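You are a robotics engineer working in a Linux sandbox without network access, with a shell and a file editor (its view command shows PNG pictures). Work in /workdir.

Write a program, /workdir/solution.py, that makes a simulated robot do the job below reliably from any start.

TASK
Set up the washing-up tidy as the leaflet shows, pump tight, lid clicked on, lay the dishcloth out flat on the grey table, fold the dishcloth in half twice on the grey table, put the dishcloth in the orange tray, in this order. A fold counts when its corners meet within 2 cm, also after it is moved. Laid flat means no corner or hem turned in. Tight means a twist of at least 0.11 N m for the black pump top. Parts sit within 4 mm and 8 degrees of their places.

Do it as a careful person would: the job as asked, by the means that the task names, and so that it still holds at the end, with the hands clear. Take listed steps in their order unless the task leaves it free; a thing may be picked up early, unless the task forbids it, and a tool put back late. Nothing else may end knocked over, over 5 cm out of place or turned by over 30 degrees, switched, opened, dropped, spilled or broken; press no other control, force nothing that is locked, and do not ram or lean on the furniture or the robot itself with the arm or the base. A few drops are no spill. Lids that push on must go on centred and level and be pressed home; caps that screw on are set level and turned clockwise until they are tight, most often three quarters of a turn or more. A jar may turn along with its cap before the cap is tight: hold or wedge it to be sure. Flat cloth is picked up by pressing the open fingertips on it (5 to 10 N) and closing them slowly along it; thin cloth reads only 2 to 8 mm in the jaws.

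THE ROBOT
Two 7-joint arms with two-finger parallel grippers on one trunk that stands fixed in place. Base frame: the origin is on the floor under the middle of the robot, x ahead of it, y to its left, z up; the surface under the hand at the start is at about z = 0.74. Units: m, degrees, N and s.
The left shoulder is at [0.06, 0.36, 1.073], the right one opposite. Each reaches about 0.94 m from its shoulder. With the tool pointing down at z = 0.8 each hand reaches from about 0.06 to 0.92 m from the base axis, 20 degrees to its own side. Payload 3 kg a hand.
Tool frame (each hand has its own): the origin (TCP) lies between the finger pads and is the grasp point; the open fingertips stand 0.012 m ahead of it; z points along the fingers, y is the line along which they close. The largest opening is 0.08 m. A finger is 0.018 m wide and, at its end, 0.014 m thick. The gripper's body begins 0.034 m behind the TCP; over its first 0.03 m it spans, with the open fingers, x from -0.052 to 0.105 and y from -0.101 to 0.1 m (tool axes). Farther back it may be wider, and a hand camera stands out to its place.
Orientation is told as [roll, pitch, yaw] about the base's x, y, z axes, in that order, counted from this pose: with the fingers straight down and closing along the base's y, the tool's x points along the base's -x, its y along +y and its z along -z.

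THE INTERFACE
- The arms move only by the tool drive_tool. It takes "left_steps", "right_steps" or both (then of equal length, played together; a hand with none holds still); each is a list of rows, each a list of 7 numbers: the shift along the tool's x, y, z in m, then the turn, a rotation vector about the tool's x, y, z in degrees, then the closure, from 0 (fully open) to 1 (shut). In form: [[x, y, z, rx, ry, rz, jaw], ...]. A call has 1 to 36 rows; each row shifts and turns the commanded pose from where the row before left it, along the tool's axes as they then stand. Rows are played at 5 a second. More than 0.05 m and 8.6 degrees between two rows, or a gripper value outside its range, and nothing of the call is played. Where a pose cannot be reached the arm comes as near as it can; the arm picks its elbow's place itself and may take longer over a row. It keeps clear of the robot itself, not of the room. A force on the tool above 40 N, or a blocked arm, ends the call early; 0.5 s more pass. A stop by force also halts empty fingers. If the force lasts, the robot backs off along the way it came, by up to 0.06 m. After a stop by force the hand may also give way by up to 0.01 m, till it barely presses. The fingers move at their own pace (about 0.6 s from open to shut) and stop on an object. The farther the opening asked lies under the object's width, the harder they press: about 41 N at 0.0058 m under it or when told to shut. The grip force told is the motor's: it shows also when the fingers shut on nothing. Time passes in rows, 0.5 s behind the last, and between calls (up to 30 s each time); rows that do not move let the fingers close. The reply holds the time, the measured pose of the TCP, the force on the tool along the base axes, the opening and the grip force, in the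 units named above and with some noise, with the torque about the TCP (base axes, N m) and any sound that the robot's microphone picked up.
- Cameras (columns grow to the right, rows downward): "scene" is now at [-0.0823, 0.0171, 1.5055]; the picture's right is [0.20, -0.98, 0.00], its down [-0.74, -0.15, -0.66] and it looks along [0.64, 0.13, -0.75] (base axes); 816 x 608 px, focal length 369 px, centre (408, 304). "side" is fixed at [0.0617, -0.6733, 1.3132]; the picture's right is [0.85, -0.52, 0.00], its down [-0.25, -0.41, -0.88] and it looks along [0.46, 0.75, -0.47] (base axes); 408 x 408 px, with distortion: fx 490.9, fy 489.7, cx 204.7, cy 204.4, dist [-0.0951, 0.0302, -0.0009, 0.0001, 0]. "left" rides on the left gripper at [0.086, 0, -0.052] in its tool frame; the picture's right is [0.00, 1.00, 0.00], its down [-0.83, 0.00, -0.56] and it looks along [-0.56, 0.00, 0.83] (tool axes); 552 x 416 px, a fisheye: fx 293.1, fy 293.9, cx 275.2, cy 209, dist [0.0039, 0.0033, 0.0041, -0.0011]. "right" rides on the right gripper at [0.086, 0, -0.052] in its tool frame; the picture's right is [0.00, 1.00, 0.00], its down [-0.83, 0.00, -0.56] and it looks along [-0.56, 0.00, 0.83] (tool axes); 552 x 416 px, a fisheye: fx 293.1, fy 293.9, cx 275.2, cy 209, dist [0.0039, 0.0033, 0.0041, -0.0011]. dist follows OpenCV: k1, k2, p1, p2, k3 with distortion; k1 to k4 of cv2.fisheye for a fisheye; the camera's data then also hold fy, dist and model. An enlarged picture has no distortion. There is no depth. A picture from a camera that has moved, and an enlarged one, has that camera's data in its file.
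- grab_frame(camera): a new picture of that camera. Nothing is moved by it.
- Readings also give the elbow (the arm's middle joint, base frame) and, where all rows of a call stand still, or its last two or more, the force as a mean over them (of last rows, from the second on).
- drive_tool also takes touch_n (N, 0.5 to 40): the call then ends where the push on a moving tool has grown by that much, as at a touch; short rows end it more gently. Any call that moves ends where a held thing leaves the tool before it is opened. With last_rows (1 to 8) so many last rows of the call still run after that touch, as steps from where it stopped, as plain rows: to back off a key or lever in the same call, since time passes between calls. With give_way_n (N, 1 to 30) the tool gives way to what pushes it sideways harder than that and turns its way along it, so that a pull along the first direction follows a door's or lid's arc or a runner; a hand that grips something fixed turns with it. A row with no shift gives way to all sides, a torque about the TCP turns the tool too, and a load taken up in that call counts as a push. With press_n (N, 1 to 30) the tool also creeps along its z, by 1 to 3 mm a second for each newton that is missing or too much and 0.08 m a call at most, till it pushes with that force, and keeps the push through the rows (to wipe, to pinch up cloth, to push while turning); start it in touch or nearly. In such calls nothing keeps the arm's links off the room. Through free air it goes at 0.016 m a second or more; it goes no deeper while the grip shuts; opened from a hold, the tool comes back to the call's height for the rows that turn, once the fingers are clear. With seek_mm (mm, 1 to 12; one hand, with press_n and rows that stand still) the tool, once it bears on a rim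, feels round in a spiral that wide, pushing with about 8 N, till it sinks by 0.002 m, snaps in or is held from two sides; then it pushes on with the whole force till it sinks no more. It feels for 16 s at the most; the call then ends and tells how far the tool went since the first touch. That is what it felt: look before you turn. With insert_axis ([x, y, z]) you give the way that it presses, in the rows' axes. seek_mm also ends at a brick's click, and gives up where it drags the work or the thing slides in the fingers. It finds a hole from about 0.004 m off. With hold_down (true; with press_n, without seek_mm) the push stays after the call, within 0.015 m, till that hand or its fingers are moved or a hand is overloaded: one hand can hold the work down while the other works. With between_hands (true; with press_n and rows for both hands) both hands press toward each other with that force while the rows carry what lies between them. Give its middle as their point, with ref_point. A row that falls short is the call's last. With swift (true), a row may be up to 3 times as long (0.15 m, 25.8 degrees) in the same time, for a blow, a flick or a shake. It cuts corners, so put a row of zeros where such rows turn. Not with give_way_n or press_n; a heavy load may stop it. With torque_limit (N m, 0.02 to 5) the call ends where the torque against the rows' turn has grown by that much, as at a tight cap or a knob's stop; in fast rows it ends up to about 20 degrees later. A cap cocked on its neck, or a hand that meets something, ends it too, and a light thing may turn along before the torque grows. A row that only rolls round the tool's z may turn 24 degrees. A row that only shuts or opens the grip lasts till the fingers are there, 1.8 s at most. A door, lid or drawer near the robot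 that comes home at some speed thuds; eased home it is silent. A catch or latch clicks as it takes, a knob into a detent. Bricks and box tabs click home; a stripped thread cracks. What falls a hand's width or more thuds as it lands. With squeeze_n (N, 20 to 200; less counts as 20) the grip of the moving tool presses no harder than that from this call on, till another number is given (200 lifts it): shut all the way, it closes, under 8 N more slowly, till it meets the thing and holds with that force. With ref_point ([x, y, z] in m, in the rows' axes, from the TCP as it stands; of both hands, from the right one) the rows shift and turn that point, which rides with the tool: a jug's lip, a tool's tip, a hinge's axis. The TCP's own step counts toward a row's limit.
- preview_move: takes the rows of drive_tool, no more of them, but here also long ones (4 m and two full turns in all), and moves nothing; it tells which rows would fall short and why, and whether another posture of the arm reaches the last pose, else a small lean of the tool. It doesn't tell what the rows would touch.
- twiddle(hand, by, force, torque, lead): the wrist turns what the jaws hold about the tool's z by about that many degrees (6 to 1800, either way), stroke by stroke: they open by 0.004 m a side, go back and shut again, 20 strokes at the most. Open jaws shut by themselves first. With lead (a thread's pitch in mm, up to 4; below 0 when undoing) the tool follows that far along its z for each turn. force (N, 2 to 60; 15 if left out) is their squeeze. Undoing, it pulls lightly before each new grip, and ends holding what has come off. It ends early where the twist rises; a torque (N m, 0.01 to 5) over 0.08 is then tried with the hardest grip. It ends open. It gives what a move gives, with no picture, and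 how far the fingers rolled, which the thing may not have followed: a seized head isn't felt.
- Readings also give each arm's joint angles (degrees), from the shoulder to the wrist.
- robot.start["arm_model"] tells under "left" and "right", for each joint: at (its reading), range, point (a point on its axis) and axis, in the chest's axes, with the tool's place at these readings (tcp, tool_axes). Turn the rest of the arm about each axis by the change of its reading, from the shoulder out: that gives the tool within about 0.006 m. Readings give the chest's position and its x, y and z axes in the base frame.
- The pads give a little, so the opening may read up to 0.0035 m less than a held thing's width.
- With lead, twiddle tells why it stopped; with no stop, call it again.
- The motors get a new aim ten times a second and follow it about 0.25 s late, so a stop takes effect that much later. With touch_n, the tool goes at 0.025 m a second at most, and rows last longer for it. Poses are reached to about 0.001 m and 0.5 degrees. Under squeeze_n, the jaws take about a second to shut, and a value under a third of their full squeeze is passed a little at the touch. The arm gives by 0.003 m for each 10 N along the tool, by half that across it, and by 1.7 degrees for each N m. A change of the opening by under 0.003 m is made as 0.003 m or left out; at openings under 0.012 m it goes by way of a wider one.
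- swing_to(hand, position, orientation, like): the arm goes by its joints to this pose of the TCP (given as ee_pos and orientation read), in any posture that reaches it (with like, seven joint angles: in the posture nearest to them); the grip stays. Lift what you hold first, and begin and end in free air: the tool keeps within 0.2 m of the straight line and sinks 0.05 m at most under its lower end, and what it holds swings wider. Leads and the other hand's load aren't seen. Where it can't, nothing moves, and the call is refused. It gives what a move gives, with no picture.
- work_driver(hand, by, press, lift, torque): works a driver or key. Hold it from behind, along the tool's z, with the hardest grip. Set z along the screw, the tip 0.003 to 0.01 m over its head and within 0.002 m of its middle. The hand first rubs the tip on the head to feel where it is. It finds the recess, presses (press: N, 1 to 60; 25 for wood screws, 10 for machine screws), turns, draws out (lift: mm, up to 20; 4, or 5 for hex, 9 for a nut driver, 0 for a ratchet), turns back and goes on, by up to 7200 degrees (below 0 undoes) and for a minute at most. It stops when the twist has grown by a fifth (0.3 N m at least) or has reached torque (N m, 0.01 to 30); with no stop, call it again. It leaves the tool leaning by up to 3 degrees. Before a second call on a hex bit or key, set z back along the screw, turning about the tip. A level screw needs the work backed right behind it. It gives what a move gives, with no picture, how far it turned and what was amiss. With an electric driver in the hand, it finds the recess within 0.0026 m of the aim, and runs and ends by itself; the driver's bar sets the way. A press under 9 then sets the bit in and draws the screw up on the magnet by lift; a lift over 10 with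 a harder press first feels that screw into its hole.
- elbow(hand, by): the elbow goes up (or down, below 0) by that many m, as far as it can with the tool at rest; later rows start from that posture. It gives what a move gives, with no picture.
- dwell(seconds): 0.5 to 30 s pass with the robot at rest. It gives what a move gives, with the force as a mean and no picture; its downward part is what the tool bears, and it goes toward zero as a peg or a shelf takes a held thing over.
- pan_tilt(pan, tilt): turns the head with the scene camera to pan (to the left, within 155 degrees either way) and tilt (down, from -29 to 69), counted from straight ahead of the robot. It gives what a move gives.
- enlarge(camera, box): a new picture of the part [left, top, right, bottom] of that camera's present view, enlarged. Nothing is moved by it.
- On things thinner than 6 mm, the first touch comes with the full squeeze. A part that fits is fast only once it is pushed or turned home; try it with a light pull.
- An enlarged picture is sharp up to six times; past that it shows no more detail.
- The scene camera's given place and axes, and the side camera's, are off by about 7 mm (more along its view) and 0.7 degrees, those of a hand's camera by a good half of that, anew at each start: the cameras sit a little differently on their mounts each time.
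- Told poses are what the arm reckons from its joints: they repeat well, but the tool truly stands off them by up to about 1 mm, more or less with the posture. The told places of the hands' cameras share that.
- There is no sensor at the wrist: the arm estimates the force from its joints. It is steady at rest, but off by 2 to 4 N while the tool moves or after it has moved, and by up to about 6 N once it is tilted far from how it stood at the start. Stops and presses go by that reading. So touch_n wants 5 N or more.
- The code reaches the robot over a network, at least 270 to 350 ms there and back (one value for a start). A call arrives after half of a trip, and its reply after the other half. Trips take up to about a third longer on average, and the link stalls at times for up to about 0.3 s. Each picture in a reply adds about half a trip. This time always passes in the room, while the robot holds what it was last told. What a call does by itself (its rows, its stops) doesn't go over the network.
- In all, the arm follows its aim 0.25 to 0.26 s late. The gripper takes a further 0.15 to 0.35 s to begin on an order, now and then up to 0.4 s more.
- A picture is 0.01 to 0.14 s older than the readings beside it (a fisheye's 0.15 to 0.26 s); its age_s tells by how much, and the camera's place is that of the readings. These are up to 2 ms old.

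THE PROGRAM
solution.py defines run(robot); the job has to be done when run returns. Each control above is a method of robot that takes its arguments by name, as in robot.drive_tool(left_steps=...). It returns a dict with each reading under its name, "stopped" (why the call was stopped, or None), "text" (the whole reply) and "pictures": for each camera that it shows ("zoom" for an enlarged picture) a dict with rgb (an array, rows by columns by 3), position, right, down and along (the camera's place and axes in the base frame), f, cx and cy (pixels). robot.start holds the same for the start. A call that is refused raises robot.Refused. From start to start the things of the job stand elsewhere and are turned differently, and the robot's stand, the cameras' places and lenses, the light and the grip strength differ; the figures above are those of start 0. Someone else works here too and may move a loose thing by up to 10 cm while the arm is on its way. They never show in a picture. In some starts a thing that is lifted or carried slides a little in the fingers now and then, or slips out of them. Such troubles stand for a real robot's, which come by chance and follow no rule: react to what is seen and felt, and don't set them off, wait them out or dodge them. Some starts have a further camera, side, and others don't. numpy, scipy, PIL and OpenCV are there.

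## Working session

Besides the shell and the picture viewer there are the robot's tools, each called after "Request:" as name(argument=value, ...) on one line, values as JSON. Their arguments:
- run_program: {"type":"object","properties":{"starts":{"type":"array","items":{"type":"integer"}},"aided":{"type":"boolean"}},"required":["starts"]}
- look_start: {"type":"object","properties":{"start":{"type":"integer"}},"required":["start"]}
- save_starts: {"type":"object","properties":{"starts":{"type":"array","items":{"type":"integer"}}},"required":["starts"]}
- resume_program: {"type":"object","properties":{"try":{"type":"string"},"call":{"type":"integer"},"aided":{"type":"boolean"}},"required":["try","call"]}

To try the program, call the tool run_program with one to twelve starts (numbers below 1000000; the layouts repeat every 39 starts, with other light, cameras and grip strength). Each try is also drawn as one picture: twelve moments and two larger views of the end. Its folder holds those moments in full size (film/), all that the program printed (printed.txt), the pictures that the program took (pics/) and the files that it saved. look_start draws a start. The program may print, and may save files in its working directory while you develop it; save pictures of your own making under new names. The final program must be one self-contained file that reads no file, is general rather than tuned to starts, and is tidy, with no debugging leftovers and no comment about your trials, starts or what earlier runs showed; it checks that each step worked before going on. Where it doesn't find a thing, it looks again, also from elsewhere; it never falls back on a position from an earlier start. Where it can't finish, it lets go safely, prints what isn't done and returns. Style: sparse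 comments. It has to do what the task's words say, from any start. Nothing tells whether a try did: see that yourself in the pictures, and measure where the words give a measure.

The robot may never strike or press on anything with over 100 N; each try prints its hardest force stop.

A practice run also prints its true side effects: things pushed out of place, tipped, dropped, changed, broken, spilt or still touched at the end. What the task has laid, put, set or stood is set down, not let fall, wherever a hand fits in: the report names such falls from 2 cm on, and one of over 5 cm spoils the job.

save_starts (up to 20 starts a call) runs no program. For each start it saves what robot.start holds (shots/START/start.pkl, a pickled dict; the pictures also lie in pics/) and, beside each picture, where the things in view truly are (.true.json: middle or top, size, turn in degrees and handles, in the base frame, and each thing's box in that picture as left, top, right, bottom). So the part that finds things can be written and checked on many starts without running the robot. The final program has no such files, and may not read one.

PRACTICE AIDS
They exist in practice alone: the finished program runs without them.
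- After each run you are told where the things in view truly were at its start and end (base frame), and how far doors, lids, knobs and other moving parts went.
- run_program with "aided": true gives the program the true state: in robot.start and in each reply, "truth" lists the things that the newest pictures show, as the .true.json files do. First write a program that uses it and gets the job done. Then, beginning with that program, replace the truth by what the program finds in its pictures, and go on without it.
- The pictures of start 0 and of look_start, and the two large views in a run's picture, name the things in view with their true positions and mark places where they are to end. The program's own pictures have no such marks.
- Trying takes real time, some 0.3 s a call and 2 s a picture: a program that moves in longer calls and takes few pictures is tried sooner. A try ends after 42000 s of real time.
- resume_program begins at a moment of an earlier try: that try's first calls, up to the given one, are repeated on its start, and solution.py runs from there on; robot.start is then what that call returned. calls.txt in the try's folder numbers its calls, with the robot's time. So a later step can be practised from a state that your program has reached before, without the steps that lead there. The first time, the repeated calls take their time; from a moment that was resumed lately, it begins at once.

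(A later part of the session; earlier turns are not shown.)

```bash
cd /workdir; cat src/g_laundry.py
```

```text
# ---------------------------------------------------------------- the dishcloth

# How to pinch a corner: how far inside it, at what angle to its bisector, and from what opening.
Nip = namedtuple('Nip', 'depth angle opening')
NIPS = [Nip(0.031, 90, 0.046), Nip(0.02, 0, 0.036), Nip(0.026, 90, 0.056)]
FLIPS = (-90, 90)
HEM_GRIP, CORNER_GRIP = 0.018, 0.026


def pressing(pos, closing, gap):
    return [Mark(pos + 0.034 * UP, closing, 0, gap, 0.025), Mark(pos + 0.0135 * UP, closing, 0, gap, 0.005)]


def pinching(pos, closing, gap):
    way = pressing(pos, closing, gap)
    return way + [way[1]._replace(gap=0.014, pace=0.0023), way[1]._replace(gap=0, pace=0.03), Mark(pos + 0.03 * UP, closing, 0, 0, 0.01)]


def stroking(corner, inward, closing):
    """Skims outward over a corner, which turns back what stands up there, and pats it down."""
    way = [(0.1, 0.05, 0.04), (0.095, 0.02, 0.015), (0.06, 0.0175, 0.015), (0.012, 0.0175, 0.01), (0.012, 0.013, 0.002), (0.012, 0.05, 0.02)]
    return [Mark(corner + inset * inward + height * UP, closing, 0, 0, pace) for inset, height, pace in way]


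def dropping(pos, closing, side):
    low = at_height(pos, TABLE + 0.024)
    return [Mark(low, closing, 0, gap, 0.01) for gap in (0, 0.014, 0.046)] + [Mark(low + (0.02, 0.02 * side, 0.09), closing, 0, 0.046, 0.02)]


def scooping(tip, front, depth, tilt):
    """The lower finger goes under cloth that overhangs the table, turns it up and waits there for the other finger."""
    sine, cosine, overhang = np.sin(np.radians(tilt)), np.cos(np.radians(tilt)), front - tip[0]
    outside, under, top = -overhang - 0.008, min(depth * sine + 0.002 - 0.87 * overhang, -0.003), depth + 0.004 - overhang
    sunk = min(0.027, 0.078 * sine - 0.014)
    fingertip = [(outside, 0.025, 0.078, 0.025), (outside, -sunk, 0.078, 0.012), (under, -sunk, 0.078, 0.012), (under, -0.01, 0.078, 0.005),
                 (0.6 * under + 0.4 * top, 0.002, 0.078, 0.005), (top, 0.014, 0.06, 0.005), (top, 0.014, 0.014, 0.005), (top, 0.014, 0, 0.03)]
    return [Mark(vec(front + x, tip[1], TABLE + z) + gap / 2 * vec(cosine, 0, sine) - 0.012 * vec(sine, 0, -cosine), 0, tilt, gap, pace)
            for x, z, gap, pace in fingertip]


def landing(goal, tilt, side):
    """Lays a scooped hem down on `goal` and sweeps the rear finger over it."""
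    end = goal + (0.012 * np.sin(np.radians(tilt)) - 0.028, 0, 0.028)
    return [Mark(end, 0, -tilt, gap, 0.015) for gap in (0, 0.014, 0.022)] + [
        Mark(end + (0.04, 0, 0.004), 0, -0.8 * tilt, 0.022, 0.012), Mark(end + (0.04, 0.02 * side, 0.08), 0, -0.3 * tilt, 0.022, 0.02)]


def paging(tip, goal, tilt, end_tilt):
    """Carries a scooped hem over to the far one like a page."""
    arc = [(0.14, 0.25, tilt), (0.325, 0.375, 0.6 * tilt), (0.5, 0.41, 0), (0.675, 0.36, -0.6 * end_tilt), (0.81, 0.24, -end_tilt)]
    return [Mark(tip + share * (goal - tip) + height * norm(goal - tip) * UP, 0, angle, 0, 0.02) for share, height, angle in arc]


def stowing(start, goal, turn, tilt, end_tilt):
    """Lifts the packet by its corner and trails it down so that this corner ends on `goal`."""
    lifted, over = start + (0.13, 0, 0.22), goal + 0.21 * heading(turn) + 0.25 * UP
    way = [Mark(start + (0.04, 0, 0.08), 0, tilt, 0, 0.025)] + [Mark(lifted + s * (over - lifted), s * turn, 15, 0, 0.025) for s in (0, 0.5, 1)]
    trail = [(0.2, 0.2, 0), (0.13, 0.14, 0), (0.07, 0.085, 0), (0.024, 0.04, 0), (0.024, 0.04, 0.014), (0.024, 0.042, 0.026),
             (-0.02, 0.055, 0.026), (-0.02, 0.12, 0.026)]
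    return way + [Mark(goal + reach * heading(turn) + height * UP, turn, end_tilt, gap, 0.015) for reach, height, gap in trail]


class Laundry:
    """Lays the dishcloth flat, folds it and puts it in the tray, which is slid out of the way meanwhile."""

    def __init__(self, body, room, eyes):
        self.body, self.room, self.eyes, self.crew = body, room, eyes, Crew(body, room)
        self.front, self.near = room.front, min(room.front + 0.027, 0.46)
        self.lane = np.clip(room.wall - 0.609, -0.025, 0.02 if self.front > 0.27 else 0.005)
        self.middle = vec(self.front + 0.2, self.lane, TABLE)
        self.centre = room.cloth[:, :3].mean(0)
        # A table close to the robot leaves less room for a tilted hand.
        self.tilt, self.overhang, self.behind = (35, 0.019, 0.05) if self.front > 0.27 else (20, 0.013, 0.035)
        self.home = None

    def work(self):
        self.home = self.eyes.find_tray()
        for attempt in range(4):
            try:
                self.make_room()
                quad = self.lay_flat()
                for step in (self.fold, self.fold, self.stow):
                    quad = np.roll(self.check_shape(self.insist(step, quad)), 1, 0)
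                tray = self.room.things['tray']
                if (np.abs((quad - tray.pos) @ tray.axes) > np.array(BOXES['tray']) / 2).any():
                    raise Trouble('the dishcloth is not in the tray')
                return
            except Trouble as trouble:
                log('TROUBLE', trouble)  #DEV
                self.withdraw()
                if attempt == 3:
                    self.move_tray(self.home)
                    raise trouble

    def insist(self, step, quad):
        """Repeats a step that fails, for as long as the cloth keeps its shape."""
        self.quad = quad
        for _ in range(3):
            try:
                return step(self.quad)
            except Trouble as trouble:
                log('TROUBLE', trouble)  #DEV
                self.withdraw()
                seen = self.look()
                if self.pull_in(seen):
                    seen = self.look()
                self.quad = matched(seen.quad(), self.quad)
                if np.abs(sides_of(self.quad) - sides_of(quad)).max() > 0.01:
                    raise trouble
        raise Trouble('the dishcloth cannot be gripped')

    def withdraw(self):
        """Lowers what is still held over the table, lets go and lifts the hands."""
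        holding = [hand for hand in self.crew.hands if hand.jaw == 1 and hand.gap > 0.001 and hand.pos[2] > TABLE + 0.06]
        if holding:
            self.body.play({hand: hand.path(vec(self.front + 0.27, hand.pos[1], TABLE + 0.05), step=1, count=20) for hand in holding})
        for hand in self.crew.hands:
            if hand.pos[2] < TABLE + 0.06 or hand in holding:
                hand.set_gap(max(hand.gap, 0.03))
                hand.move(at_height(hand.pos, max(hand.pos[2], TABLE + 0.1)))

    def look(self):
        seen = self.eyes.find_cloth(at_height(self.centre, TABLE))
        self.centre = at_height(seen.centre, TABLE)
        return seen

    def make_room(self):
        """Gets the cloth off the tray and the tray to the back of the table."""
        parked = upright((min(self.front + 0.55, 0.94), self.room.wall - 0.789, TABLE), 90)
        for _ in range(3):
            seen, tray = self.look(), self.room.things['tray']
            inside = solids_of('tray', tray)[0](seen.grid[seen.mask > 0] + 0.008 * UP) < -0.004
            if inside.mean() < 0.003:
                break
            if inside.mean() > 0.25:
                self.drag_out(self.centre + 0.004 * UP)
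            else:
                self.slide(self.centre, self.centre + 0.08 * LEFT)
        self.move_tray(parked)

    def move_tray(self, goal):
        """Slides the tray by its near rim, sideways at the front of the table and lengthwise along the counter."""
        crew, hand = self.crew, self.body.right
        for _ in range(5):
            tray = self.eyes.find_tray()
            ahead = [max((sign * pose.axes[:, 1] for sign in (1, -1)), key=lambda a: a[0]) for pose in (tray, goal)]
            (start, end), yaws = (pose.pos - 0.1185 * a + 0.02 * UP for pose, a in zip((tray, goal), ahead)), bearing(np.array(ahead))
            if norm(tray.pos - goal.pos) < 0.012 and abs(yaws[1] - yaws[0]) < 6:
                return
            back = int(end[0] > start[0])
            bend = vec(min(start[0], end[0]), (start, end)[back][1], end[2]), yaws[back]
            way = lambda pos, yaw: [
                Mark(start + 0.03 * UP, yaws[0], 0, 0.03, 0.025), Mark(start, yaws[0], 0, 0.03, 0.01), Mark(start, yaws[0], 0, 0, 0.03),
                Mark(*bend, 0, 0, 0.02), Mark(pos, yaw, 0, 0, 0.025), Mark(pos, yaw, 0, 0.03, 0.03), Mark(pos + 0.1 * UP, yaw, 0, 0.03, 0.03)]
            courses = [Course(cost + abs(lean) / 10, steps_of(hand, way(*stop), flip, lean), stop)
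                       for cost, stop in ((0, (end, yaws[1])), (8, bend)) for flip in FLIPS for lean in (0, -8, 8, -16, 16)]
            plan = crew.alone(lambda _: courses, 'tray', hands=[hand])
            crew.arrive(plan)
            if crew.perform(plan, 1, 2, touch_n=8) or crew.perform(plan, 2, 3) or hand.gap < 0.001:
                crew.back_out(plan)
            else:
                crew.perform(plan, 3)
                pos, yaw = plan[hand].tag
                self.room.things['tray'] = upright(at_height(pos, TABLE) + 0.1185 * heading(yaw), yaw + 90)
        raise Trouble('the tray does not go where it should')

    def slide(self, start, end, turn=0.0, gap=0.07):
        """Drags the cloth under the fingertips."""
        def courses(hand):
            way = lambda closing: pressing(start, closing, gap) + [
                Mark(start + share * (end - start) + height * UP, closing + share * turn, 0, gap, 0.012)
                for share, height in ((0.33, 0.0135), (0.67, 0.0135), (1, 0.0135), (1, 0.07))]
            return [Course(0, steps_of(hand, way(closing), 90), closing) for closing in range(-180, 180, 30)]

        log('SLIDE', start[:2].round(3), end[:2].round(3), round(turn)); mark(start, end)  #DEV
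        plan = self.crew.alone(courses)
        self.crew.arrive(plan)
        self.crew.bear(plan, 4, None)
        self.centre = self.centre + (end - start) * (gap > 0)

    def pull_in(self, seen):
        """Slides the cloth onto the table if it hangs over the edge; gives whether it did."""
        overhangs = seen.edge[:, 0].min() < self.front + 0.003
        if overhangs:
            start = vec(max(self.centre[0], self.front + 0.04), self.centre[1:])
            self.slide(start, start + 0.05 * AHEAD)
        return overhangs

    def drag_out(self, pos):
        """Picks the cloth up with one hand and trails it over the free part of the table."""
        stops = [pos + 0.3 * UP, self.middle + (-0.1, 0, 0.33), self.middle + (0.13, 0, 0.04)]

        def courses(hand):
            way = lambda closing: pinching(pos, closing, 0.056) + [Mark(p, closing, 0, 0, 0.03) for p in stops] + dropping(stops[-1], closing, 0)
            return [Course(0, steps_of(hand, way(closing), 90), closing) for closing in range(-180, 180, 30)]

        log('DRAG OUT'); mark(pos, text='drag out')  #DEV
        plan = self.crew.alone(courses, 'tray')
        self.crew.arrive(plan)
        self.crew.bear(plan, 8, 4)
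        self.crew.check_grip(plan, 0.0012, 0.03)
        self.crew.perform(plan, 4)
        self.centre = self.middle

    def lay_flat(self):
        """Spreads the cloth by two corners, then turns it over and smooths it till it is quite flat."""
        tugs, misses, shares, smoothed, passes = 0, 0, [], False, 0.9
        for _ in range(60):
            seen = self.look()
            try:
                if self.pull_in(seen):
                    continue
                if seen.share > 0.95 and not smoothed:
                    smoothed = True
                    self.smooth(seen.quad())
                    continue
                flat = shares and seen.share > 0.9 and seen.flaw() < passes
                if flat and sides_of(seen.quad())[0] < CLOTH.mean():
                    return seen.quad()
                gaining = len(shares) < (4 if seen.share > 0.9 else 2) or seen.share > max(shares) + 0.03
                if gaining and not flat and seen.share > 0.55 and np.diff(seen.near_side()) > 0.19:
                    shares, smoothed, passes = shares + [seen.share], False, max(passes + 0.1 * (seen.share > 0.9), 1)
                    self.turn_over(seen)
                elif seen.share < 0.45 and tugs < 2 and self.tug(seen):
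                    tugs += 1
                else:
                    self.spread(seen, misses, sideways=bool(shares))
                    tugs, misses, shares, smoothed = 0, 0, [], False
            except Trouble as trouble:
                log('TROUBLE', trouble)  #DEV
                tugs, misses = 0, misses + 1
                self.withdraw()
        raise Trouble('the dishcloth does not lie flat')

    def smooth(self, quad):
        inward = unit(unit(np.roll(quad, 1, 0) - quad) + unit(np.roll(quad, -1, 0) - quad))
        log('SMOOTH'); mark(text='smooth')  #DEV
        for pair in ((2, 1), (3, 0)):
            way = lambda closing: sum((stroking(quad[i], inward[i], closing) for i in pair), [])
            plan = self.crew.alone(lambda hand: [Course(0, steps_of(hand, way(closing), 90), closing) for closing in range(-180, 180, 30)])
            self.crew.arrive(plan)
            self.crew.perform(plan, 1)

    def tug(self, seen):
        """Draws out the less clear end of the likeliest hem; gives whether there was need."""
        for _, first, second in seen.hems()[:1]:
            tip, chord = max(first, second, key=lambda tip: tip.misfit), first.pos - second.pos
            start = at_height(tip.pos, TABLE) + 0.016 * heading(tip.inward)
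            end = start + 0.06 * unit(unit(start - self.centre) + 0.5 * unit(np.cross(chord, UP)))
            if (tip.misfit > 0.2 or norm(chord) < 0.17) and min(start[0], end[0]) > self.front + 0.03:
                log('TUG %.2f %.2f' % (first.misfit, second.misfit)); mark(first.pos, second.pos, text='tug')  #DEV
                try:
                    self.slide(start, end, gap=0)
                except Trouble:
                    return False
                return True
        return False

    def laying(self, y, drop):
        """Places for a held hem, from which what hangs below it is drawn over the table's edge onto its top."""
        back, end = self.front - self.behind, self.near + drop
        ramp = np.linspace((back, y, TABLE + drop - 0.045), (end - 0.04, y, TABLE + 0.051), 5)
        return [vec(back, y, TABLE + drop + 0.05), *ramp, vec(end, y, TABLE + 0.036)]

    def spread(self, seen, misses, sideways):
        """Hangs the cloth from the likeliest hem, or from its left or right side, and lays it down."""
        hems = [hem for hem in seen.hems() if min(tip.pos[0] for tip in hem[1:]) > self.front + 0.008]
        hems = sorted(hems, key=lambda hem: -hem[0] - 3 * sideways * (abs(unit(hem[1].pos - hem[2].pos)[0]) > 0.8))[:3]
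        first = misses // len(NIPS) % max(len(hems), 1)
        for score, *tips in hems[first:] + hems[:first]:
            for away in (True, False):
                ends = tips if away else tips[::-1]
                if abs(wrap(90 - bearing(ends[0].pos - ends[1].pos))) < 115:
                    try:
                        plan, steps = self.plan_spread(dict(zip(self.crew.hands, ends)), NIPS[misses % len(NIPS)], away)
                    except Trouble:
                        continue
                    log('SPREAD score %.1f' % score, 'away' if away else 'toward', ['%.2f' % t.misfit for t in ends], 'nip', misses % 3); mark(*(t.pos for t in ends), text='spread %.1f' % score)  #DEV
                    return self.hang_and_lay(plan, steps, 0.0065 + 0.0007 * misses)
            if self.present(*tips):
                return
        tip = min(seen.tips(), key=lambda tip: tip.misfit, default=None)
        self.drag_out(at_height(tip.pos, TABLE) + 0.03 * heading(tip.inward) if tip and misses % 2 == 0 else self.centre)

    def present(self, left, right):
        """Slides the cloth so that these tips lie side by side at its back; gives whether there was need."""
        turn, end = wrap(90 - bearing(left.pos - right.pos)), self.middle + 0.02 * AHEAD
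        end[1] -= (spin(turn * UP) @ ((left.pos + right.pos) / 2 - self.centre))[1]
        needed = abs(turn) > 20 or norm(end - self.centre) > 0.05
        if needed:
            self.slide(self.centre, end, np.clip(turn, -90, 90))
        return needed

    def plan_spread(self, tips, nip, away):
        """Gives a plan, and a function for its steps once the span between the hands is known."""
        places = {hand: at_height(tip.pos, TABLE) + nip.depth * heading(tip.inward) for hand, tip in tips.items()}
        bar = places[self.body.left] - places[self.body.right]
        swing, low = wrap(90 - bearing(bar)), places[self.body.right] + bar / 2 + 0.07 * UP
        top = vec(np.clip(low[0] - 0.1 * away, max(self.front + 0.1, 0.42), 0.62), self.lane, TABLE + 0.37)

        def steps(hand, style, span, drop=0.305):
            (flip, skew, lean, end_lean), inward = style, tips[hand].inward
            start, arm = inward + nip.angle + skew, hand.side * unit(bar) * max(0.46 * norm(bar), 0.1)
            turn = swing + wrap((180 + 45 * hand.side if away else -45 * hand.side) - inward - swing) - skew
            way = pinching(places[hand], start, nip.opening)
            way += [Mark(low + s * (top - low) + spin(s * swing * UP) @ arm, start + s * turn, 0, 0, 0.045 if s else 0.01) for s in np.linspace(0, 1, 7)]
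            way += [Mark(top + hand.side * span / 2 * LEFT, start + turn, 0, 0, 0.0035)]
            way += [Mark(pos, start + turn, 0, 0, 0.03) for pos in self.laying(self.lane + hand.side * span / 2, drop)]
            way += dropping(way[-1].pos, start + turn, hand.side)
            return steps_of(hand, way, flip, np.interp(range(len(way)), [5, 11], [lean, end_lean]))

        leans = [(0, 0), (0, -15), (0, 15), (-15, 0), (15, 0), (-15, -15), (15, 15), (-25, -15), (25, 15)]
        styles = [(flip, skew, *lean) for flip in FLIPS for skew in (0, -20, 20) for lean in leans]
        courses = lambda hand: [Course(abs(s[1]) / 15 + abs(s[2]) / 15 + abs(s[3]) / 30, steps(hand, s, 0.196) + steps(hand, s, 0.28, 0.25)[12:], s)
                                for s in styles]
        return self.crew.together(courses), steps

    def hang_and_lay(self, plan, steps, thickest):
        crew, (left, right) = self.crew, self.crew.hands
        crew.arrive(plan)
        crew.bear(plan, 8, 4)
        crew.check_grip(plan, 0.0012, thickest)
        crew.perform(plan, 4, 5)
        if crew.perform(plan, 5, 6, **({'touch_n': 7} if norm(left.pos - right.pos) < 0.2 else {})):
            crew.back_out(plan)
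            raise Trouble('the two grips are too close along the cloth')
        crew.perform(plan, 6, 12)
        if min(left.gap, right.gap) > 0.0008 and norm(left.pos - right.pos) < 0.32:
            crew.play({hand: steps(hand, course.tag, 0.33)[12:13] for hand, course in plan.items()}, touch_n=5)
        span = max(norm(left.pos - right.pos) - 0.004, 0.196)
        log('   SPAN %.3f' % span, left.gap, right.gap)  #DEV
        crew.play({hand: steps(hand, course.tag, span, CLOTH[int(span < 0.26)] - 0.025)[13:] for hand, course in plan.items()})
        self.centre = self.middle

    def offer(self, quad, count, y, overhang):
        """Slides the cloth till its first one or two corners hang over the table's edge; gives its corners."""
        goal = vec(self.front - overhang, y, TABLE)
        for _ in range(4):
            turn = -bearing(quad[2] - quad[0] if count == 1 else np.cross(quad[0] - quad[1], UP))
            centre, point = quad.mean(0), quad[:count].mean(0)
            told_offer(quad, count, goal)  #DEV
            if np.abs(quad[:count, 0] - goal[0]).max() < 0.006 and abs(point[1] - y) < 0.015 and abs(turn) < 8:
                return quad
            end = goal + spin(turn * UP) @ (centre - point)
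            self.slide(centre, end + 0.003 * unit(end - centre), turn)
            meant = end + (quad - centre) @ spin(turn * UP).T
            self.quad = quad = matched(self.look().quad(), meant)
            # What droops shows less overhang than it has.
            droops = quad[:count, 0] < self.front - 0.003
            quad[:count, 0] = np.where(droops, np.minimum(quad, meant)[:count, 0], quad[:count, 0])
        raise Trouble('the dishcloth does not slide to the edge of the table')

    def scoop(self, plan, least):
        crew = self.crew
        crew.arrive(plan)
        if crew.perform(plan, 1, 3, touch_n=10):
            crew.back_out(plan)
            raise Trouble('a finger has met something at the edge of the table')
        crew.perform(plan, 3, 8)
        crew.check_grip(plan, least, 0.012)

    def carry_hem(self, courses):
        """Scoops with both hands and goes on, by a new plan if an arm has put its elbow elsewhere."""
        plan = self.crew.together(courses)
        self.scoop(plan, 0.0012)
        if all(abs(hand.q[2] - course.station.q[2]) < 20 for hand, course in plan.items()):
            return self.crew.perform(plan, 8)
        log('   REPLAN')  #DEV
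        rest = lambda hand: [c._replace(steps=c.steps[8:]) for c in courses(hand) if c.tag[0] == plan[hand].tag[0]]
        self.crew.perform(self.crew.together(rest, from_here=True), 0)

    def hem_courses(self, hand, tip, goal, arc):
        """Courses that scoop the hem at `tip`, follow arc(end tilt) and land it on `goal`."""
        ways = {tilt: scooping(tip, self.front, HEM_GRIP, self.tilt) + arc(tilt) + landing(goal, tilt, hand.side) for tilt in (25, 12, 0)}
        leans = [(lean, lean - hand.side * more) for lean in (0, -9, 9, -17, 17, -25, 25) for more in (0, 11)]
        return [Course(np.abs(lean).sum() / 30 + (25 - tilt) / 10, steps_of(hand, way, flip, np.interp(range(len(way)), [9, 11], lean)), (flip, lean, tilt))
                for tilt, way in ways.items() for flip in FLIPS for lean in leans]

    def turn_over(self, seen):
        """Hangs the cloth from its near hem and lays it down again."""
        quad = seen.quad()
        reach, length = seen.near_side() + (0.025, -0.025), CLOTH[int(sides_of(quad)[0] < 0.295)]
        log('TURN OVER', reach.round(3), length); mark(text='turn over')  #DEV
        quad = self.offer(quad, 2, self.lane, self.overhang)
        tips = dict(zip(self.crew.hands, quad[0] + reach[:, None] * unit(quad[1] - quad[0])))

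        def courses(hand):
            stops = self.laying(tips[hand][1], length - 0.023)[:-1]
            arc = lambda tilt: [Mark(tips[hand] + (0.035, 0, 0.14), 0, self.tilt / 2, 0, 0.025)] + [
                Mark(pos, 0, -share * tilt, 0, 0.03) for pos, share in zip(stops, (0, 0, 0.2, 0.5, 0.8, 1))]
            return self.hem_courses(hand, tips[hand], vec(self.near + length, tips[hand][1], TABLE), arc)

        self.carry_hem(courses)
        self.centre = self.middle

    def fold(self, quad):
        """Folds the side from the first to the second corner onto the one opposite; gives where the corners should then be."""
        log('FOLD'); mark(text='fold')  #DEV
        quad = self.offer(quad, 2, self.lane, self.overhang)
        near, far, half = quad[:2], quad[:1:-1], max(sides_of(quad)[0] / 2 - 0.025, 0.065)

        def courses(hand):
            tip = near.mean(0) + hand.side * half * unit(near[0] - near[1])
            goal = far.mean(0) + hand.side * (half + 0.002) * unit(far[0] - far[1]) + 0.004 * (half > 0.09) * AHEAD
            return self.hem_courses(hand, tip, goal, lambda tilt: paging(tip, goal, self.tilt, tilt))

        self.carry_hem(courses)
        return np.vstack([(near + far) / 2, quad[2:]])

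    def check_shape(self, model):
        """The cloth's corners, if it has the model's shape."""
        self.centre = model.mean(0)
        seen = self.look()
        quad = matched(seen.quad(), model)
        errors = sides_of(quad) - sides_of(model)
        log('   SHAPE sides', np.round(sides_of(quad) * 1000), 'errors', np.round(errors * 1000), 'moved', np.round((quad - model)[:, :2] * 1000).tolist(), 'fill %.2f' % (seen.share * CLOTH.prod() / np.prod(sides_of(quad)) ** 0.5))  #DEV
        if np.abs(errors).max() > 0.012:
            raise Trouble('the corners of the dishcloth do not meet')
        return quad

    def stow(self, quad):
        """Takes the packet by its first corner, where all four of the cloth's lie, and lays it in the tray."""
        log('STOW'); mark(text='stow')  #DEV
        shape = (quad - quad[0]) @ spin(-bearing(quad[2] - quad[0]) * UP).T
        others = solids_of('tray', self.home) + self.room.solids('cloth', 'tray')[1:]
        ys = self.lane + np.arange(-0.04, 0.2, 0.01)
        rooms = np.array([clearance(others, balls(np.linspace(shape, np.roll(shape, 1, 0), 8).reshape(-1, 3) + (self.front - 0.027, y, TABLE + 0.01))) for y in ys])
        quad = self.offer(quad, 1, ys[np.minimum(rooms, 0.04).argmax()], 0.008 + self.overhang)
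        self.move_tray(self.home)
        tray, sides = self.room.things['tray'], quad[[1, 3]] - quad[0]
        turns = [wrap(bearing(sign * tray.axes[:, 1]) - bearing(max(sides, key=norm))) for sign in (1, -1)]
        models = {turn: tray.pos + (quad - quad.mean(0)) @ spin(turn * UP).T for turn in turns}
        start = scooping(quad[0], self.front, CORNER_GRIP, self.tilt)
        ways = {(turn, tilt): start + stowing(start[-1].pos, model[0], turn, self.tilt, tilt) for turn, model in models.items() for tilt in (35, 20, 5)}
        plan = self.crew.alone(lambda hand: [
            Course(abs(turn) / 90 + (35 - tilt) / 10 + abs(lean) / 15, steps_of(hand, way, flip, np.interp(range(len(way)), [8, 11], [0, lean])), (turn, tilt, lean))
            for (turn, tilt), way in ways.items() for flip in FLIPS for lean in (0, -12, 12, -24, 24)], 'tray')
        self.scoop(plan, 0.0035)
        self.crew.perform(plan, 8)
        return models[next(iter(plan.values())).tag[0]]
```

```bash
cd /workdir; cat src/a_core.py src/b_room.py
```

```text
"""Sets up the washing-up tidy, lays the dishcloth flat, folds it twice and puts it in the tray."""
from collections import namedtuple
from contextlib import suppress

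import cv2
import numpy as np
from scipy import ndimage
from scipy.optimize import least_squares
from scipy.spatial.transform import Rotation

TABLE = 0.74
AHEAD, LEFT, UP = np.eye(3)
OPEN = 0.08
GIVE = 0.00045  # m per N that the arm yields downward


class Trouble(Exception):
    """A step did not work out."""


# ---------------------------------------------------------------- geometry

def vec(*parts):
    return np.hstack(parts).astype(float)


def norm(v):
    return np.linalg.norm(v, axis=-1)


def unit(v):
    return v / np.maximum(norm(v), 1e-12)[..., None]


def wrap(angle, period=360.0):
    return (angle + period / 2) % period - period / 2


def heading(angle):
    a = np.radians(angle)
    return np.stack([np.cos(a), np.sin(a), np.zeros_like(a)], -1)


def bearing(v):
    return np.degrees(np.arctan2(v[..., 1], v[..., 0]))


def at_height(p, z):
    return vec(p[:2], z)


def spin(rotvec):
    return Rotation.from_rotvec(rotvec, degrees=True).as_matrix()


def spin_of(matrix):
    return Rotation.from_matrix(matrix).as_rotvec(degrees=True)


def tool_axes(yaw, pitch=0.0, roll=0.0):
    return Rotation.from_euler('xyz', [roll, pitch, yaw], degrees=True).as_matrix() * [-1, 1, -1]


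def apply(matrix, v):
    return (matrix @ v[..., None])[..., 0]


def spins(rotvecs):
    return spin(rotvecs.reshape(-1, 3)).reshape(rotvecs.shape + (3,))


def lattice(*ranges):
    return np.stack(np.meshgrid(*ranges, indexing='ij'), -1).reshape(-1, len(ranges))


def balls(points, radius=0.0):
    points = np.atleast_2d(points)
    return np.c_[points, np.full(len(points), radius)]


# ---------------------------------------------------------------- obstacles

def box(centre, size, axes=np.eye(3)):
    def distance(points):
        d = np.abs((points - centre) @ axes) - np.asarray(size) / 2
        return norm(np.maximum(d, 0)) + np.minimum(d.max(-1), 0)
    return distance


def cylinder(foot, axis, radius, low, high):
    def distance(points):
        d = points - foot
        along = d @ axis
        across = np.sqrt(np.maximum((d * d).sum(-1) - along ** 2, 0)) - radius
        beyond = np.maximum(low - along, along - high)
        return np.hypot(np.maximum(across, 0), np.maximum(beyond, 0)) + np.minimum(np.maximum(across, beyond), 0)
    return distance


def half_space(point, normal):
    return lambda points: (points - point) @ normal


def cluster(spheres):
    def distance(points):
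        squares = (points ** 2).sum(-1)[..., None] - 2 * points @ spheres[:, :3].T + (spheres[:, :3] ** 2).sum(-1)
        return (np.sqrt(np.maximum(squares, 0)) - spheres[:, 3]).min(-1)
    return distance


def clearance(solids, spheres):
    """Least distance of each set of spheres (..., n, 4) from the solids."""
    least = np.full(spheres.shape[:-2], 1.0)
    for solid in solids:
        least = np.minimum(least, (solid(spheres[..., :3]) - spheres[..., 3]).min(-1))
    return least


def separation(first, second):
    """Least distance between two sets of spheres (..., n, 4)."""
    a, b = first[..., :3], second[..., :3]
    squares = (a ** 2).sum(-1)[..., :, None] - 2 * a @ np.swapaxes(b, -1, -2) + (b ** 2).sum(-1)[..., None, :]
    return (np.sqrt(np.maximum(squares, 0)) - first[..., :, None, 3] - second[..., None, :, 3]).min((-1, -2))


def carried(spheres, pos, axes):
    centres = spheres[:, :3] @ np.swapaxes(axes, -1, -2) + pos[..., None, :]
    return np.concatenate([centres, np.broadcast_to(spheres[:, 3:], centres.shape[:-1] + (1,))], -1)


def finger_spheres(gap):
    outline = [(0, 0.012), (0.014, 0.012), (0, -0.002), (0.016, -0.002), (0.021, -0.014), (0.027, -0.027)]
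    return balls([(x, side * (gap / 2 + y), z) for side in (-1, 1) for x in (-0.009, 0, 0.009) for y, z in outline])


PALM = np.vstack([
    balls(lattice([-0.012, 0.012], np.linspace(-0.093, 0.093, 15), [-0.043]), 0.009),
    balls(lattice([0], np.linspace(-0.082, 0.082, 7), [-0.062, -0.09]), 0.022),
    balls(lattice([-0.043], [-0.008, 0.008], [-0.051, -0.073]), 0.01),
    balls([(0.094, 0, -0.062)], 0.021),
    balls(np.linspace((0.03, 0, -0.09), (0.075, 0, -0.07), 5), 0.009),
    balls(lattice([0], [0], [-0.125, -0.155, -0.2]), 0.046),
    balls(lattice([0], [-0.075, 0.075], [-0.13]), 0.026)])
HULL = np.vstack([PALM[PALM[:, 3] > 0.02], balls(lattice([0], [-0.035, 0, 0.035], [-0.012]), 0.025), balls((-0.038, 0, -0.062), 0.019)])


# ---------------------------------------------------------------- kinematics

class Chain:
    """Kinematics of one arm, for many postures at once (angles in degrees)."""

    def __init__(self, model, chest, chest_axes, side):
        frame = np.array(chest_axes, float).T
        self.at = np.array(model['at'], float)
        self.low, self.high = np.array(model['range'], float).T
        self.points = np.array(model['point']) @ frame.T + chest
        self.axes = unit(np.array(model['axis']) @ frame.T)
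        self.tcp = frame @ model['tcp'] + chest
        self.tool = Rotation.from_matrix(frame @ np.array(model['tool_axes']).T).as_matrix()
        shoulder, _, upper, elbow, wrist, _, last = self.points
        ahead = self.axes[4] * np.sign(self.axes[4] @ (wrist - elbow))
        inward = -side * self.axes[5]
        self.flesh = {
            2: np.vstack([balls(np.linspace(shoulder, upper, 4)[1:], 0.075), balls(elbow + side * 0.05 * self.axes[3], 0.066)]),
            3: np.vstack([balls(elbow - side * 0.05 * self.axes[3], 0.066), balls(wrist - 0.37 * ahead, 0.07)]),
            4: np.vstack([balls([wrist - d * ahead for d in (0.3, 0.24)], 0.064),
                          balls([wrist - d * ahead + s * inward for d, s in ((0.18, 0.04), (0.12, 0.07), (0.06, 0.08))], 0.052),
                          balls(wrist + 0.07 * inward, 0.061)]),
            5: np.vstack([balls(np.linspace(wrist, last - 0.145 * self.tool[:, 2], 3), 0.054), balls(last - 0.045 * self.tool[:, 2], 0.05)])}

    def links(self, q):
        turn, shift, frames = np.eye(3), np.zeros(3), []
        for i in range(7):
            a = np.radians(q[..., i] - self.at[i])[..., None, None]
            k = np.cross(np.eye(3), self.axes[i])
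            step = np.eye(3) + np.sin(a) * k + (1 - np.cos(a)) * (k @ k)
            shift = shift + apply(turn, self.points[i] - step @ self.points[i])
            turn = turn @ step
            frames.append((turn, shift))
        return frames

    def pose(self, q):
        turn, shift = self.links(q)[-1]
        return turn @ self.tcp + shift, turn @ self.tool

    def spheres(self, q):
        frames = self.links(q)
        return np.concatenate([carried(s, frames[i][1], frames[i][0]) for i, s in self.flesh.items()], -2)

    def approach(self, q, pos, axes, rounds, swivel=None):
        """Least joint motion toward the pose; with swivel, the elbow goes that far out of the arm's upright plane."""
        for _ in range(rounds):
            frames = self.links(q)
            points = np.stack([turn @ p + shift for (turn, shift), p in zip(frames, self.points)], -2)
            hinges = np.stack([turn @ a for (turn, _), a in zip(frames, self.axes)], -2)
            turn, shift = frames[-1]
            now = turn @ self.tcp + shift
            twist = 0.5 * np.cross(turn @ self.tool, axes, axis=-2).sum(-1)
            error = np.concatenate([pos - now, 0.3 * twist], -1)
            slope = np.concatenate([np.cross(hinges, now[..., None, :] - points), 0.3 * hinges], -1)
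            if swivel is not None:
                across = unit(np.cross(UP, points[..., 4, :] - self.points[0]))
                out = ((points[..., 3, :] - self.points[0]) * across).sum(-1)
                lever = (np.cross(hinges, points[..., 3:4, :] - points) * across[..., None, :]).sum(-1) * (np.arange(7) < 3)
                error = np.concatenate([error, 0.3 * (swivel - out)[..., None]], -1)
                slope = np.concatenate([slope, 0.3 * lever[..., None]], -1)
            damped = np.swapaxes(slope, -1, -2) @ slope + 2e-5 * np.eye(error.shape[-1])
            step = np.degrees(slope @ np.linalg.solve(damped, error[..., None]))[..., 0]
            q = q + step / np.maximum(np.abs(step).max(-1, keepdims=True) / 25, 1)
        return q

    def solve(self, pos, axes, swivel):
        wrist = pos - 0.207 * axes[..., 2] - self.points[0]
        q = np.zeros(pos.shape[:-1] + (7,)) + [0, 0, 0, 120, 0, 60, 0]
        q[..., 0] = bearing(wrist) * self.axes[0, 2]
        q[..., 1] = np.interp(norm(wrist[..., :2]), [0.3, 0.55, 0.8], [-35, 5, 65])
        q[..., 3] = np.interp(norm(wrist), [0.3, 0.55, 0.8], [165, 125, 45])
        for _ in range(2):
            turn, _ = self.links(q)[-1]
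            now = turn @ self.tool
            rest = np.swapaxes(now, -1, -2) @ axes
            roll = np.degrees(np.arctan2(rest[..., 1, 0] - rest[..., 0, 1], rest[..., 0, 0] + rest[..., 1, 1]))
            q[..., 6] += roll * np.sign(self.axes[6] @ self.tool[:, 2])
            q = self.approach(q, pos, axes, 9, swivel)
        middle = (self.low + self.high) / 2
        return self.approach(middle + wrap(q - middle), pos, axes, 3)

    def follow(self, q, positions, axes):
        """Postures along a path (first index), and for each step whether the arm gets there in comfort."""
        path = []
        for p, a in zip(positions, axes):
            q = self.approach(q, p, a, 3)
            path.append(q)
        path = np.array(path)
        p, a = self.pose(path)
        reached = (norm(p - positions) < 0.001) & (np.abs(a - axes).max((-1, -2)) < 0.01)
        return path, reached & (self.leeway(path) > 3) & (path[..., 3] > 30)

    def leeway(self, q):
        return np.minimum(q - self.low, self.high - q).min(-1)


# ---------------------------------------------------------------- the robot

Pose = namedtuple('Pose', 'pos axes')
Station = namedtuple('Station', 'cost pos axes above q room tag')


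class Hand:
    def __init__(self, body, name, side):
        start = body.robot.start
        self.body, self.name, self.side = body, name, side
        self.chain = Chain(start['arm_model'][name], np.array(start['chest position']), start['chest axes'], side)
        self.load = np.zeros((0, 4))
        self.read(start)
        self.aim = Pose(self.pos, self.axes)
        self.jaw = self.closure

    def read(self, reply):
        if self.name + '_ee_pos' in reply:
            self.pos, angles, self.force, self.torque, self.q = (
                np.array(reply[f'{self.name}_{key}'], float) for key in ('ee_pos', 'orientation', 'ft_force', 'ft_torque', 'joint angles'))
            self.axes = tool_axes(*angles[::-1])
            self.gap = reply[self.name + '_finger_gap']
            self.closure = 1.0 if reply[self.name + '_grasp_force'] > 5 else float(np.clip(1 - self.gap / OPEN, 0, 1))

    @property
    def other(self):
        return self.body.right if self.side > 0 else self.body.left

    def spheres(self, q, load=None):
        load = self.load if load is None else load
        own = np.vstack([PALM, finger_spheres(self.gap), load])
        return np.concatenate([self.chain.spheres(q), carried(own, *self.chain.pose(q))], -2)

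    def hull(self, q):
        return np.concatenate([self.chain.spheres(q), carried(HULL, *self.chain.pose(q))], -2)

    def bulk(self):
        return cluster(self.hull(self.q))

    def stations(self, options, solids, gap, rise, margin=0.003, load=None, near=(), alone=False, keep=40):
        """Ranks tool poses (pos, axes, cost, tag) that can be reached straight down from `rise` above.

        The solids in `near` only have to clear the palm and the arm.
        """
        pos, axes, cost = (np.array([o[i] for o in options], float) for i in range(3))
        fingers = finger_spheres(gap) if load is None else np.vstack([finger_spheres(gap), load])
        solids, near, mate = list(solids), list(near), [] if alone else [self.other.bulk()]
        room = clearance(solids + near, carried(PALM, pos, axes))
        for share in (0, 0.15, 0.4, 1):
            ok = room > margin
            lifted = pos[ok] + share * rise * UP
            room[ok] = np.minimum(room[ok], clearance(solids, carried(fingers, lifted, axes[ok])))
            if share:
                room[ok] = np.minimum(room[ok], clearance(solids + near, carried(PALM, lifted, axes[ok])))
        wrist = norm(pos - 0.207 * axes[..., 2] - self.chain.points[0])
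        usable = np.flatnonzero((room > margin) & (wrist < 0.81))
        order = usable[np.argsort((cost + crowding(room))[usable])]
        found = []
        for first in range(0, len(order), keep):
            swivels = -self.side * np.array([0, 0.07, 0.15, -0.07])
            index = np.repeat(order[first:first + keep], len(swivels))
            swivel = np.tile(swivels, len(index) // len(swivels))
            heights = np.linspace(0, rise, 2 + int(rise / 0.03))[:, None, None] * UP
            q = self.chain.solve(pos[index], axes[index], swivel)
            path, fine = self.chain.follow(q, pos[index] + heights, np.broadcast_to(axes[index], (len(heights),) + axes[index].shape))
            arm_room = clearance(solids + near + mate, self.chain.spheres(path)).min(0)
            hand_room = clearance(mate, carried(PALM, pos[index] + heights, axes[index])).min(0)
            strain = (np.maximum(15 - self.chain.leeway(path).min(0), 0) / 10 + np.maximum(12 - np.abs(path[..., 5]).min(0), 0) / 6
                      + np.maximum(45 - path[..., 3].min(0), 0) / 15 + np.abs(path[-1] - self.q).max(-1) / 300 + (q[:, 2] / 90) ** 2)
            total = cost[index] + crowding(room[index]) + crowding(np.minimum(arm_room, hand_room) / 2) + strain
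            for k in np.flatnonzero(fine.all(0) & (arm_room > margin + 0.003) & (hand_room > 0.01)):
                i = index[k]
                found.append(Station(total[k], pos[i], axes[i], pos[i] + rise * UP, path[-1, k], room[i], options[i][3]))
            if len(found) > 5:
                break
        return sorted(found, key=lambda s: s.cost)

    def swing_room(self, start, end, solids, level):
        """Clearance of a move by the joints, or -1 if it strays or tips what is held."""
        q = np.linspace(start, end, 3 + int(np.abs(end - start).max() / 4))
        pos, axes = self.chain.pose(q)
        line = np.linspace(pos[0], pos[-1], 20)
        stray = norm(pos[:, None] - line).min(1).max() > 0.17 or pos[:, 2].min() < min(pos[0, 2], pos[-1, 2]) - 0.04
        if stray or (level and (axes[:, 2] @ axes[0, 2]).min() < np.cos(np.radians(level))):
            return -1
        room = clearance(solids, self.spheres(q))
        needed = np.minimum(np.minimum(room[0] + 0.002 * np.arange(len(q)), room[-1] + 0.002 * np.arange(len(q))[::-1]) - 0.003, 0.025)
        return (room - needed).min()

    def route(self, goal, solids, level=None):
        solids = list(solids) + [self.other.bulk()]
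        if self.swing_room(self.q, goal, solids, level) > 0:
            return [goal]
        (start_pos, start_axes), (end_pos, end_axes) = self.chain.pose(self.q), self.chain.pose(goal)
        random = np.random.default_rng(0)
        for attempt in range(60):
            count = 1 + attempt % 3
            shares = (np.arange(count) + random.uniform(0.2, 0.8, count) if attempt > 2 else np.arange(count) + 0.5) / count
            q = self.q + shares[:, None] * (goal - self.q)
            pos = start_pos + shares[:, None] * (end_pos - start_pos)
            pos = pos + [0, -0.03 * self.side, 0.03] + random.uniform(-1, 1, (count, 3)) * min(0.004 * attempt, 0.12) + 0.002 * attempt * UP
            axes = self.chain.pose(q)[1]
            if level:
                lean = np.cross(apply(axes, start_axes[2]), UP)
                axes = spin(np.degrees(np.arcsin(np.clip(norm(lean), 0, 1)))[:, None] * unit(lean)) @ axes
            q = self.chain.approach(q, pos, axes, 8)
            stops = [self.q, *q, goal]
            free = self.chain.leeway(q).min() > 3 and clearance(solids, self.spheres(q)).min() > 0.02
            if free and all(self.swing_room(a, b, solids, level) > 0 for a, b in zip(stops, stops[1:])):
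                return stops[1:]
        return None

    def swing(self, stations, solids, level=None):
        """Goes above the first of the stations to which there is a free way."""
        for station in stations[:8]:
            route = self.route(station.q, solids, level)
            if route is None:
                continue
            try:
                for q in route:
                    pos, axes = (station.above, station.axes) if q is route[-1] else self.chain.pose(q)
                    angles = Rotation.from_matrix(axes * [-1, 1, -1]).as_euler('xyz', degrees=True)
                    reply = self.body.call('swing_to', hand=self.name, position=pos.tolist(), orientation=angles.tolist(), like=q.tolist())
                    self.aim = Pose(self.pos, self.axes) if reply['stopped'] else Pose(pos, axes)
                    if reply['stopped']:
                        raise Trouble(f'the {self.name} arm was stopped: {reply["stopped"]}')
                return station
            except self.body.robot.Refused as e:
                log('   REFUSED', e)  #DEV
                continue
        raise Trouble(f'there is no free way for the {self.name} arm')

    def park(self, solids):
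        pos = vec(0.4, 0.36 if self.side > 0 else -0.48, 1.1)
        if norm(self.pos - pos) > 0.03:
            self.swing(self.stations([(pos, tool_axes(yaw), abs(yaw) / 50, None) for yaw in (0, -20, 20)], solids, self.gap, 0.0), solids)

    def rows(self, poses):
        rows = []
        for pos, axes, jaw in poses:
            rows.append([*((pos - self.aim.pos) @ self.aim.axes).tolist(), *spin_of(self.aim.axes.T @ axes).tolist(), float(jaw)])
            self.aim, self.jaw = Pose(pos, axes), float(jaw)
        return rows

    def resync(self, stopped, pressed):
        """Rows count from the commanded pose, which stops and presses shift."""
        if stopped:
            self.aim = Pose(self.pos, self.axes)
            if abs(self.closure - self.jaw) > 0.05:
                self.jaw = self.closure
        elif pressed:
            self.aim = Pose(self.pos - GIVE * self.force[2] * UP, self.aim.axes)
        elif norm(self.force) < 7 and (norm(self.aim.pos - self.pos) > 0.005 or norm(spin_of(self.aim.axes @ self.axes.T)) > 1.5):
            self.aim = Pose(self.pos, self.axes)

    def path(self, pos=None, axes=None, step=0.03, turn=7.0, count=1, start=None):
        start = start or self.aim
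        shift = np.zeros(3) if pos is None else pos - start[0]
        rotvec = np.zeros(3) if axes is None else spin_of(axes @ start[1].T)
        count = int(max(count, np.ceil(norm(shift) / step), np.ceil(norm(rotvec) / turn)))
        return [(start[0] + s * shift, spin(s * rotvec) @ start[1], self.jaw) for s in np.arange(1, count + 1) / count]

    def move(self, pos=None, axes=None, step=0.03, turn=7.0, count=1, **options):
        return self.body.play({self: self.path(pos, axes, step, turn, count)}, **options)

    def set_gap(self, gap, **options):
        self.jaw = float(np.clip(1 - gap / OPEN, 0, 1))
        return self.move(**options)

    def press(self, force, rows, **options):
        return self.move(count=rows, press_n=force, insert_axis=(-UP @ self.axes).tolist(), **options)


def crowding(room):
    return 3 * np.exp(-np.maximum(room, 0) / 0.007)


class Body:
    def __init__(self, robot):
        self.robot = robot
        self.left, self.right = Hand(self, 'left', 1), Hand(self, 'right', -1)
        self.heard = ''

    def call(self, control, **arguments):
        reply = getattr(self.robot, control)(**arguments)
        self.left.read(reply)
        self.right.read(reply)
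        self.heard += str(reply.get('heard') or '')
        trace(self, control, arguments, reply)  #DEV
        return reply

    def play(self, paths, **options):
        rows = {hand.name + '_steps': hand.rows(poses) for hand, poses in paths.items()}
        for first in range(0, len(next(iter(rows.values()))), 36):
            reply = self.call('drive_tool', **{key: r[first:first + 36] for key, r in rows.items()}, **options)
            if reply['stopped']:
                break
        for hand in paths:
            hand.resync(reply['stopped'], 'press_n' in options)
        return reply
# ---------------------------------------------------------------- the things

# Round parts as stacked cylinders (radius, from, to) on their own z axis; the pump's spout lies along its x.
ROUND = {
    'bottle': [(0.025, 0, 0.076), (0.02, 0.076, 0.082), (0.013, 0.082, 0.0993)],
    'dish': [(0.028, 0, 0.028)],
    'brush': [(0.0235, 0, 0.03), (0.016, 0.03, 0.064)],
    'tin': [(0.022, 0, 0.075)],
    'lid': [(0.0225, 0, 0.017)],
    'pump': [(0.003, 0, 0.05), (0.017, 0.05, 0.066), (0.01, 0.066, 0.09)]}
BOXES = {'base': (0.216, 0.08, 0.022), 'block': (0.048, 0.048, 0.056), 'tray': (0.19, 0.24, 0.022)}
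WELLS = {'bottle': (-0.07, 0.026), 'dish': (0.0, 0.029), 'tin': (0.07, 0.023)}
STACKED = {'pump': ('bottle', 0.04), 'brush': ('dish', 0.004), 'lid': ('tin', 0.069)}
# In the leaflet's order: the heights to grip each part at, its width there, and how much higher it stands on the rim of its seat.
Part = namedtuple('Part', 'grips width rim')
PARTS = {'bottle': Part((0.069, 0.074), 0.05, 0.016), 'pump': Part((0.062,), 0.034, 0.0095), 'dish': Part((0.029,), 0.056, 0.016),
         'brush': Part((0.052,), 0.032, 0.024), 'tin': Part((0.052, 0.062), 0.044, 0.016), 'lid': Part((0.0185,), 0.045, 0.006)}
WELL_FLOOR = 0.006
COLLAR = 0.058


def upright(pos, yaw=0.0):
    return Pose(np.array(pos, float), spin(yaw * UP))


def on(pose, local):
    return pose.pos + np.asarray(local, float) @ pose.axes.T


def solids_of(name, pose):
    if name in BOXES:
        return [box(on(pose, UP * BOXES[name][2] / 2), BOXES[name], pose.axes)]
    solids = [cylinder(pose.pos, pose.axes[:, 2], *part) for part in ROUND[name]]
    if name == 'pump':
        solids.append(box(on(pose, (0.02, 0, 0.086)), (0.028, 0.008, 0.008), pose.axes))
    return solids


def spheres_of(name, pose):
    rims = [(r * np.cos(a), r * np.sin(a), z) for r, *ends in ROUND[name] for z in ends for a in np.arange(8) * np.pi / 4]
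    return balls(on(pose, rims), 0.002)


class Room:
    """What is known of where things are. The table stands square to the robot, between a wall on the left and a counter."""

    def __init__(self):
        self.things, self.fitted, self.offered = {}, [], None
        self.front, self.wall = 0.24, 0.53
        self.cloth = np.zeros((0, 4))

    def solids(self, *without):
        solids = [half_space(TABLE * UP, UP), half_space(vec(0, self.wall, 0), vec(0, -1, 0)),
                  half_space(vec(self.front + 0.71, 0, 0), vec(-1, 0, 0)),
                  box(vec(self.front + 0.4, self.wall - 1.4, 0.5), (0.9, 1.0, 0.86)),
                  box(vec(-0.03, 0, TABLE / 2), (0.36, 1.1, TABLE)), cylinder(vec(-0.15, 0, 0), UP, 0.1, 0, 1.7)]
        if 'base' not in self.things:
            return solids + [box(vec(0.7, 0.1, TABLE), (0.9, 1.2, 0.25)), box(vec(0.9, 0.3, TABLE), (0.4, 0.8, 0.56))]
        # The leaflet leans back from a line behind the base.
        foot = max(self.front + 0.45, on(self.things['base'], lattice([-0.108, 0.108], [-0.04, 0.04], [0]))[:, 0].max())
        solids.append(box(vec(foot + 0.096, self.wall - 0.29, TABLE + 0.1325), (0.012, 0.58, 0.335), spin([0, 36, 0])))
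        if len(self.cloth) and 'cloth' not in without:
            solids.append(cluster(self.cloth))
        return solids + [s for name, pose in self.things.items() if name not in without for s in solids_of(name, pose)]

    def seat(self, name):
        if name in WELLS:
            return on(self.things['base'], (WELLS[name][0], 0, WELL_FLOOR))
        holder, height = STACKED[name]
        return self.things[holder].pos + height * UP

    def move_base(self, pose):
        self.things['base'] = pose
        for name in self.fitted:
            self.things[name] = Pose(self.seat(name), self.things[name].axes)
```

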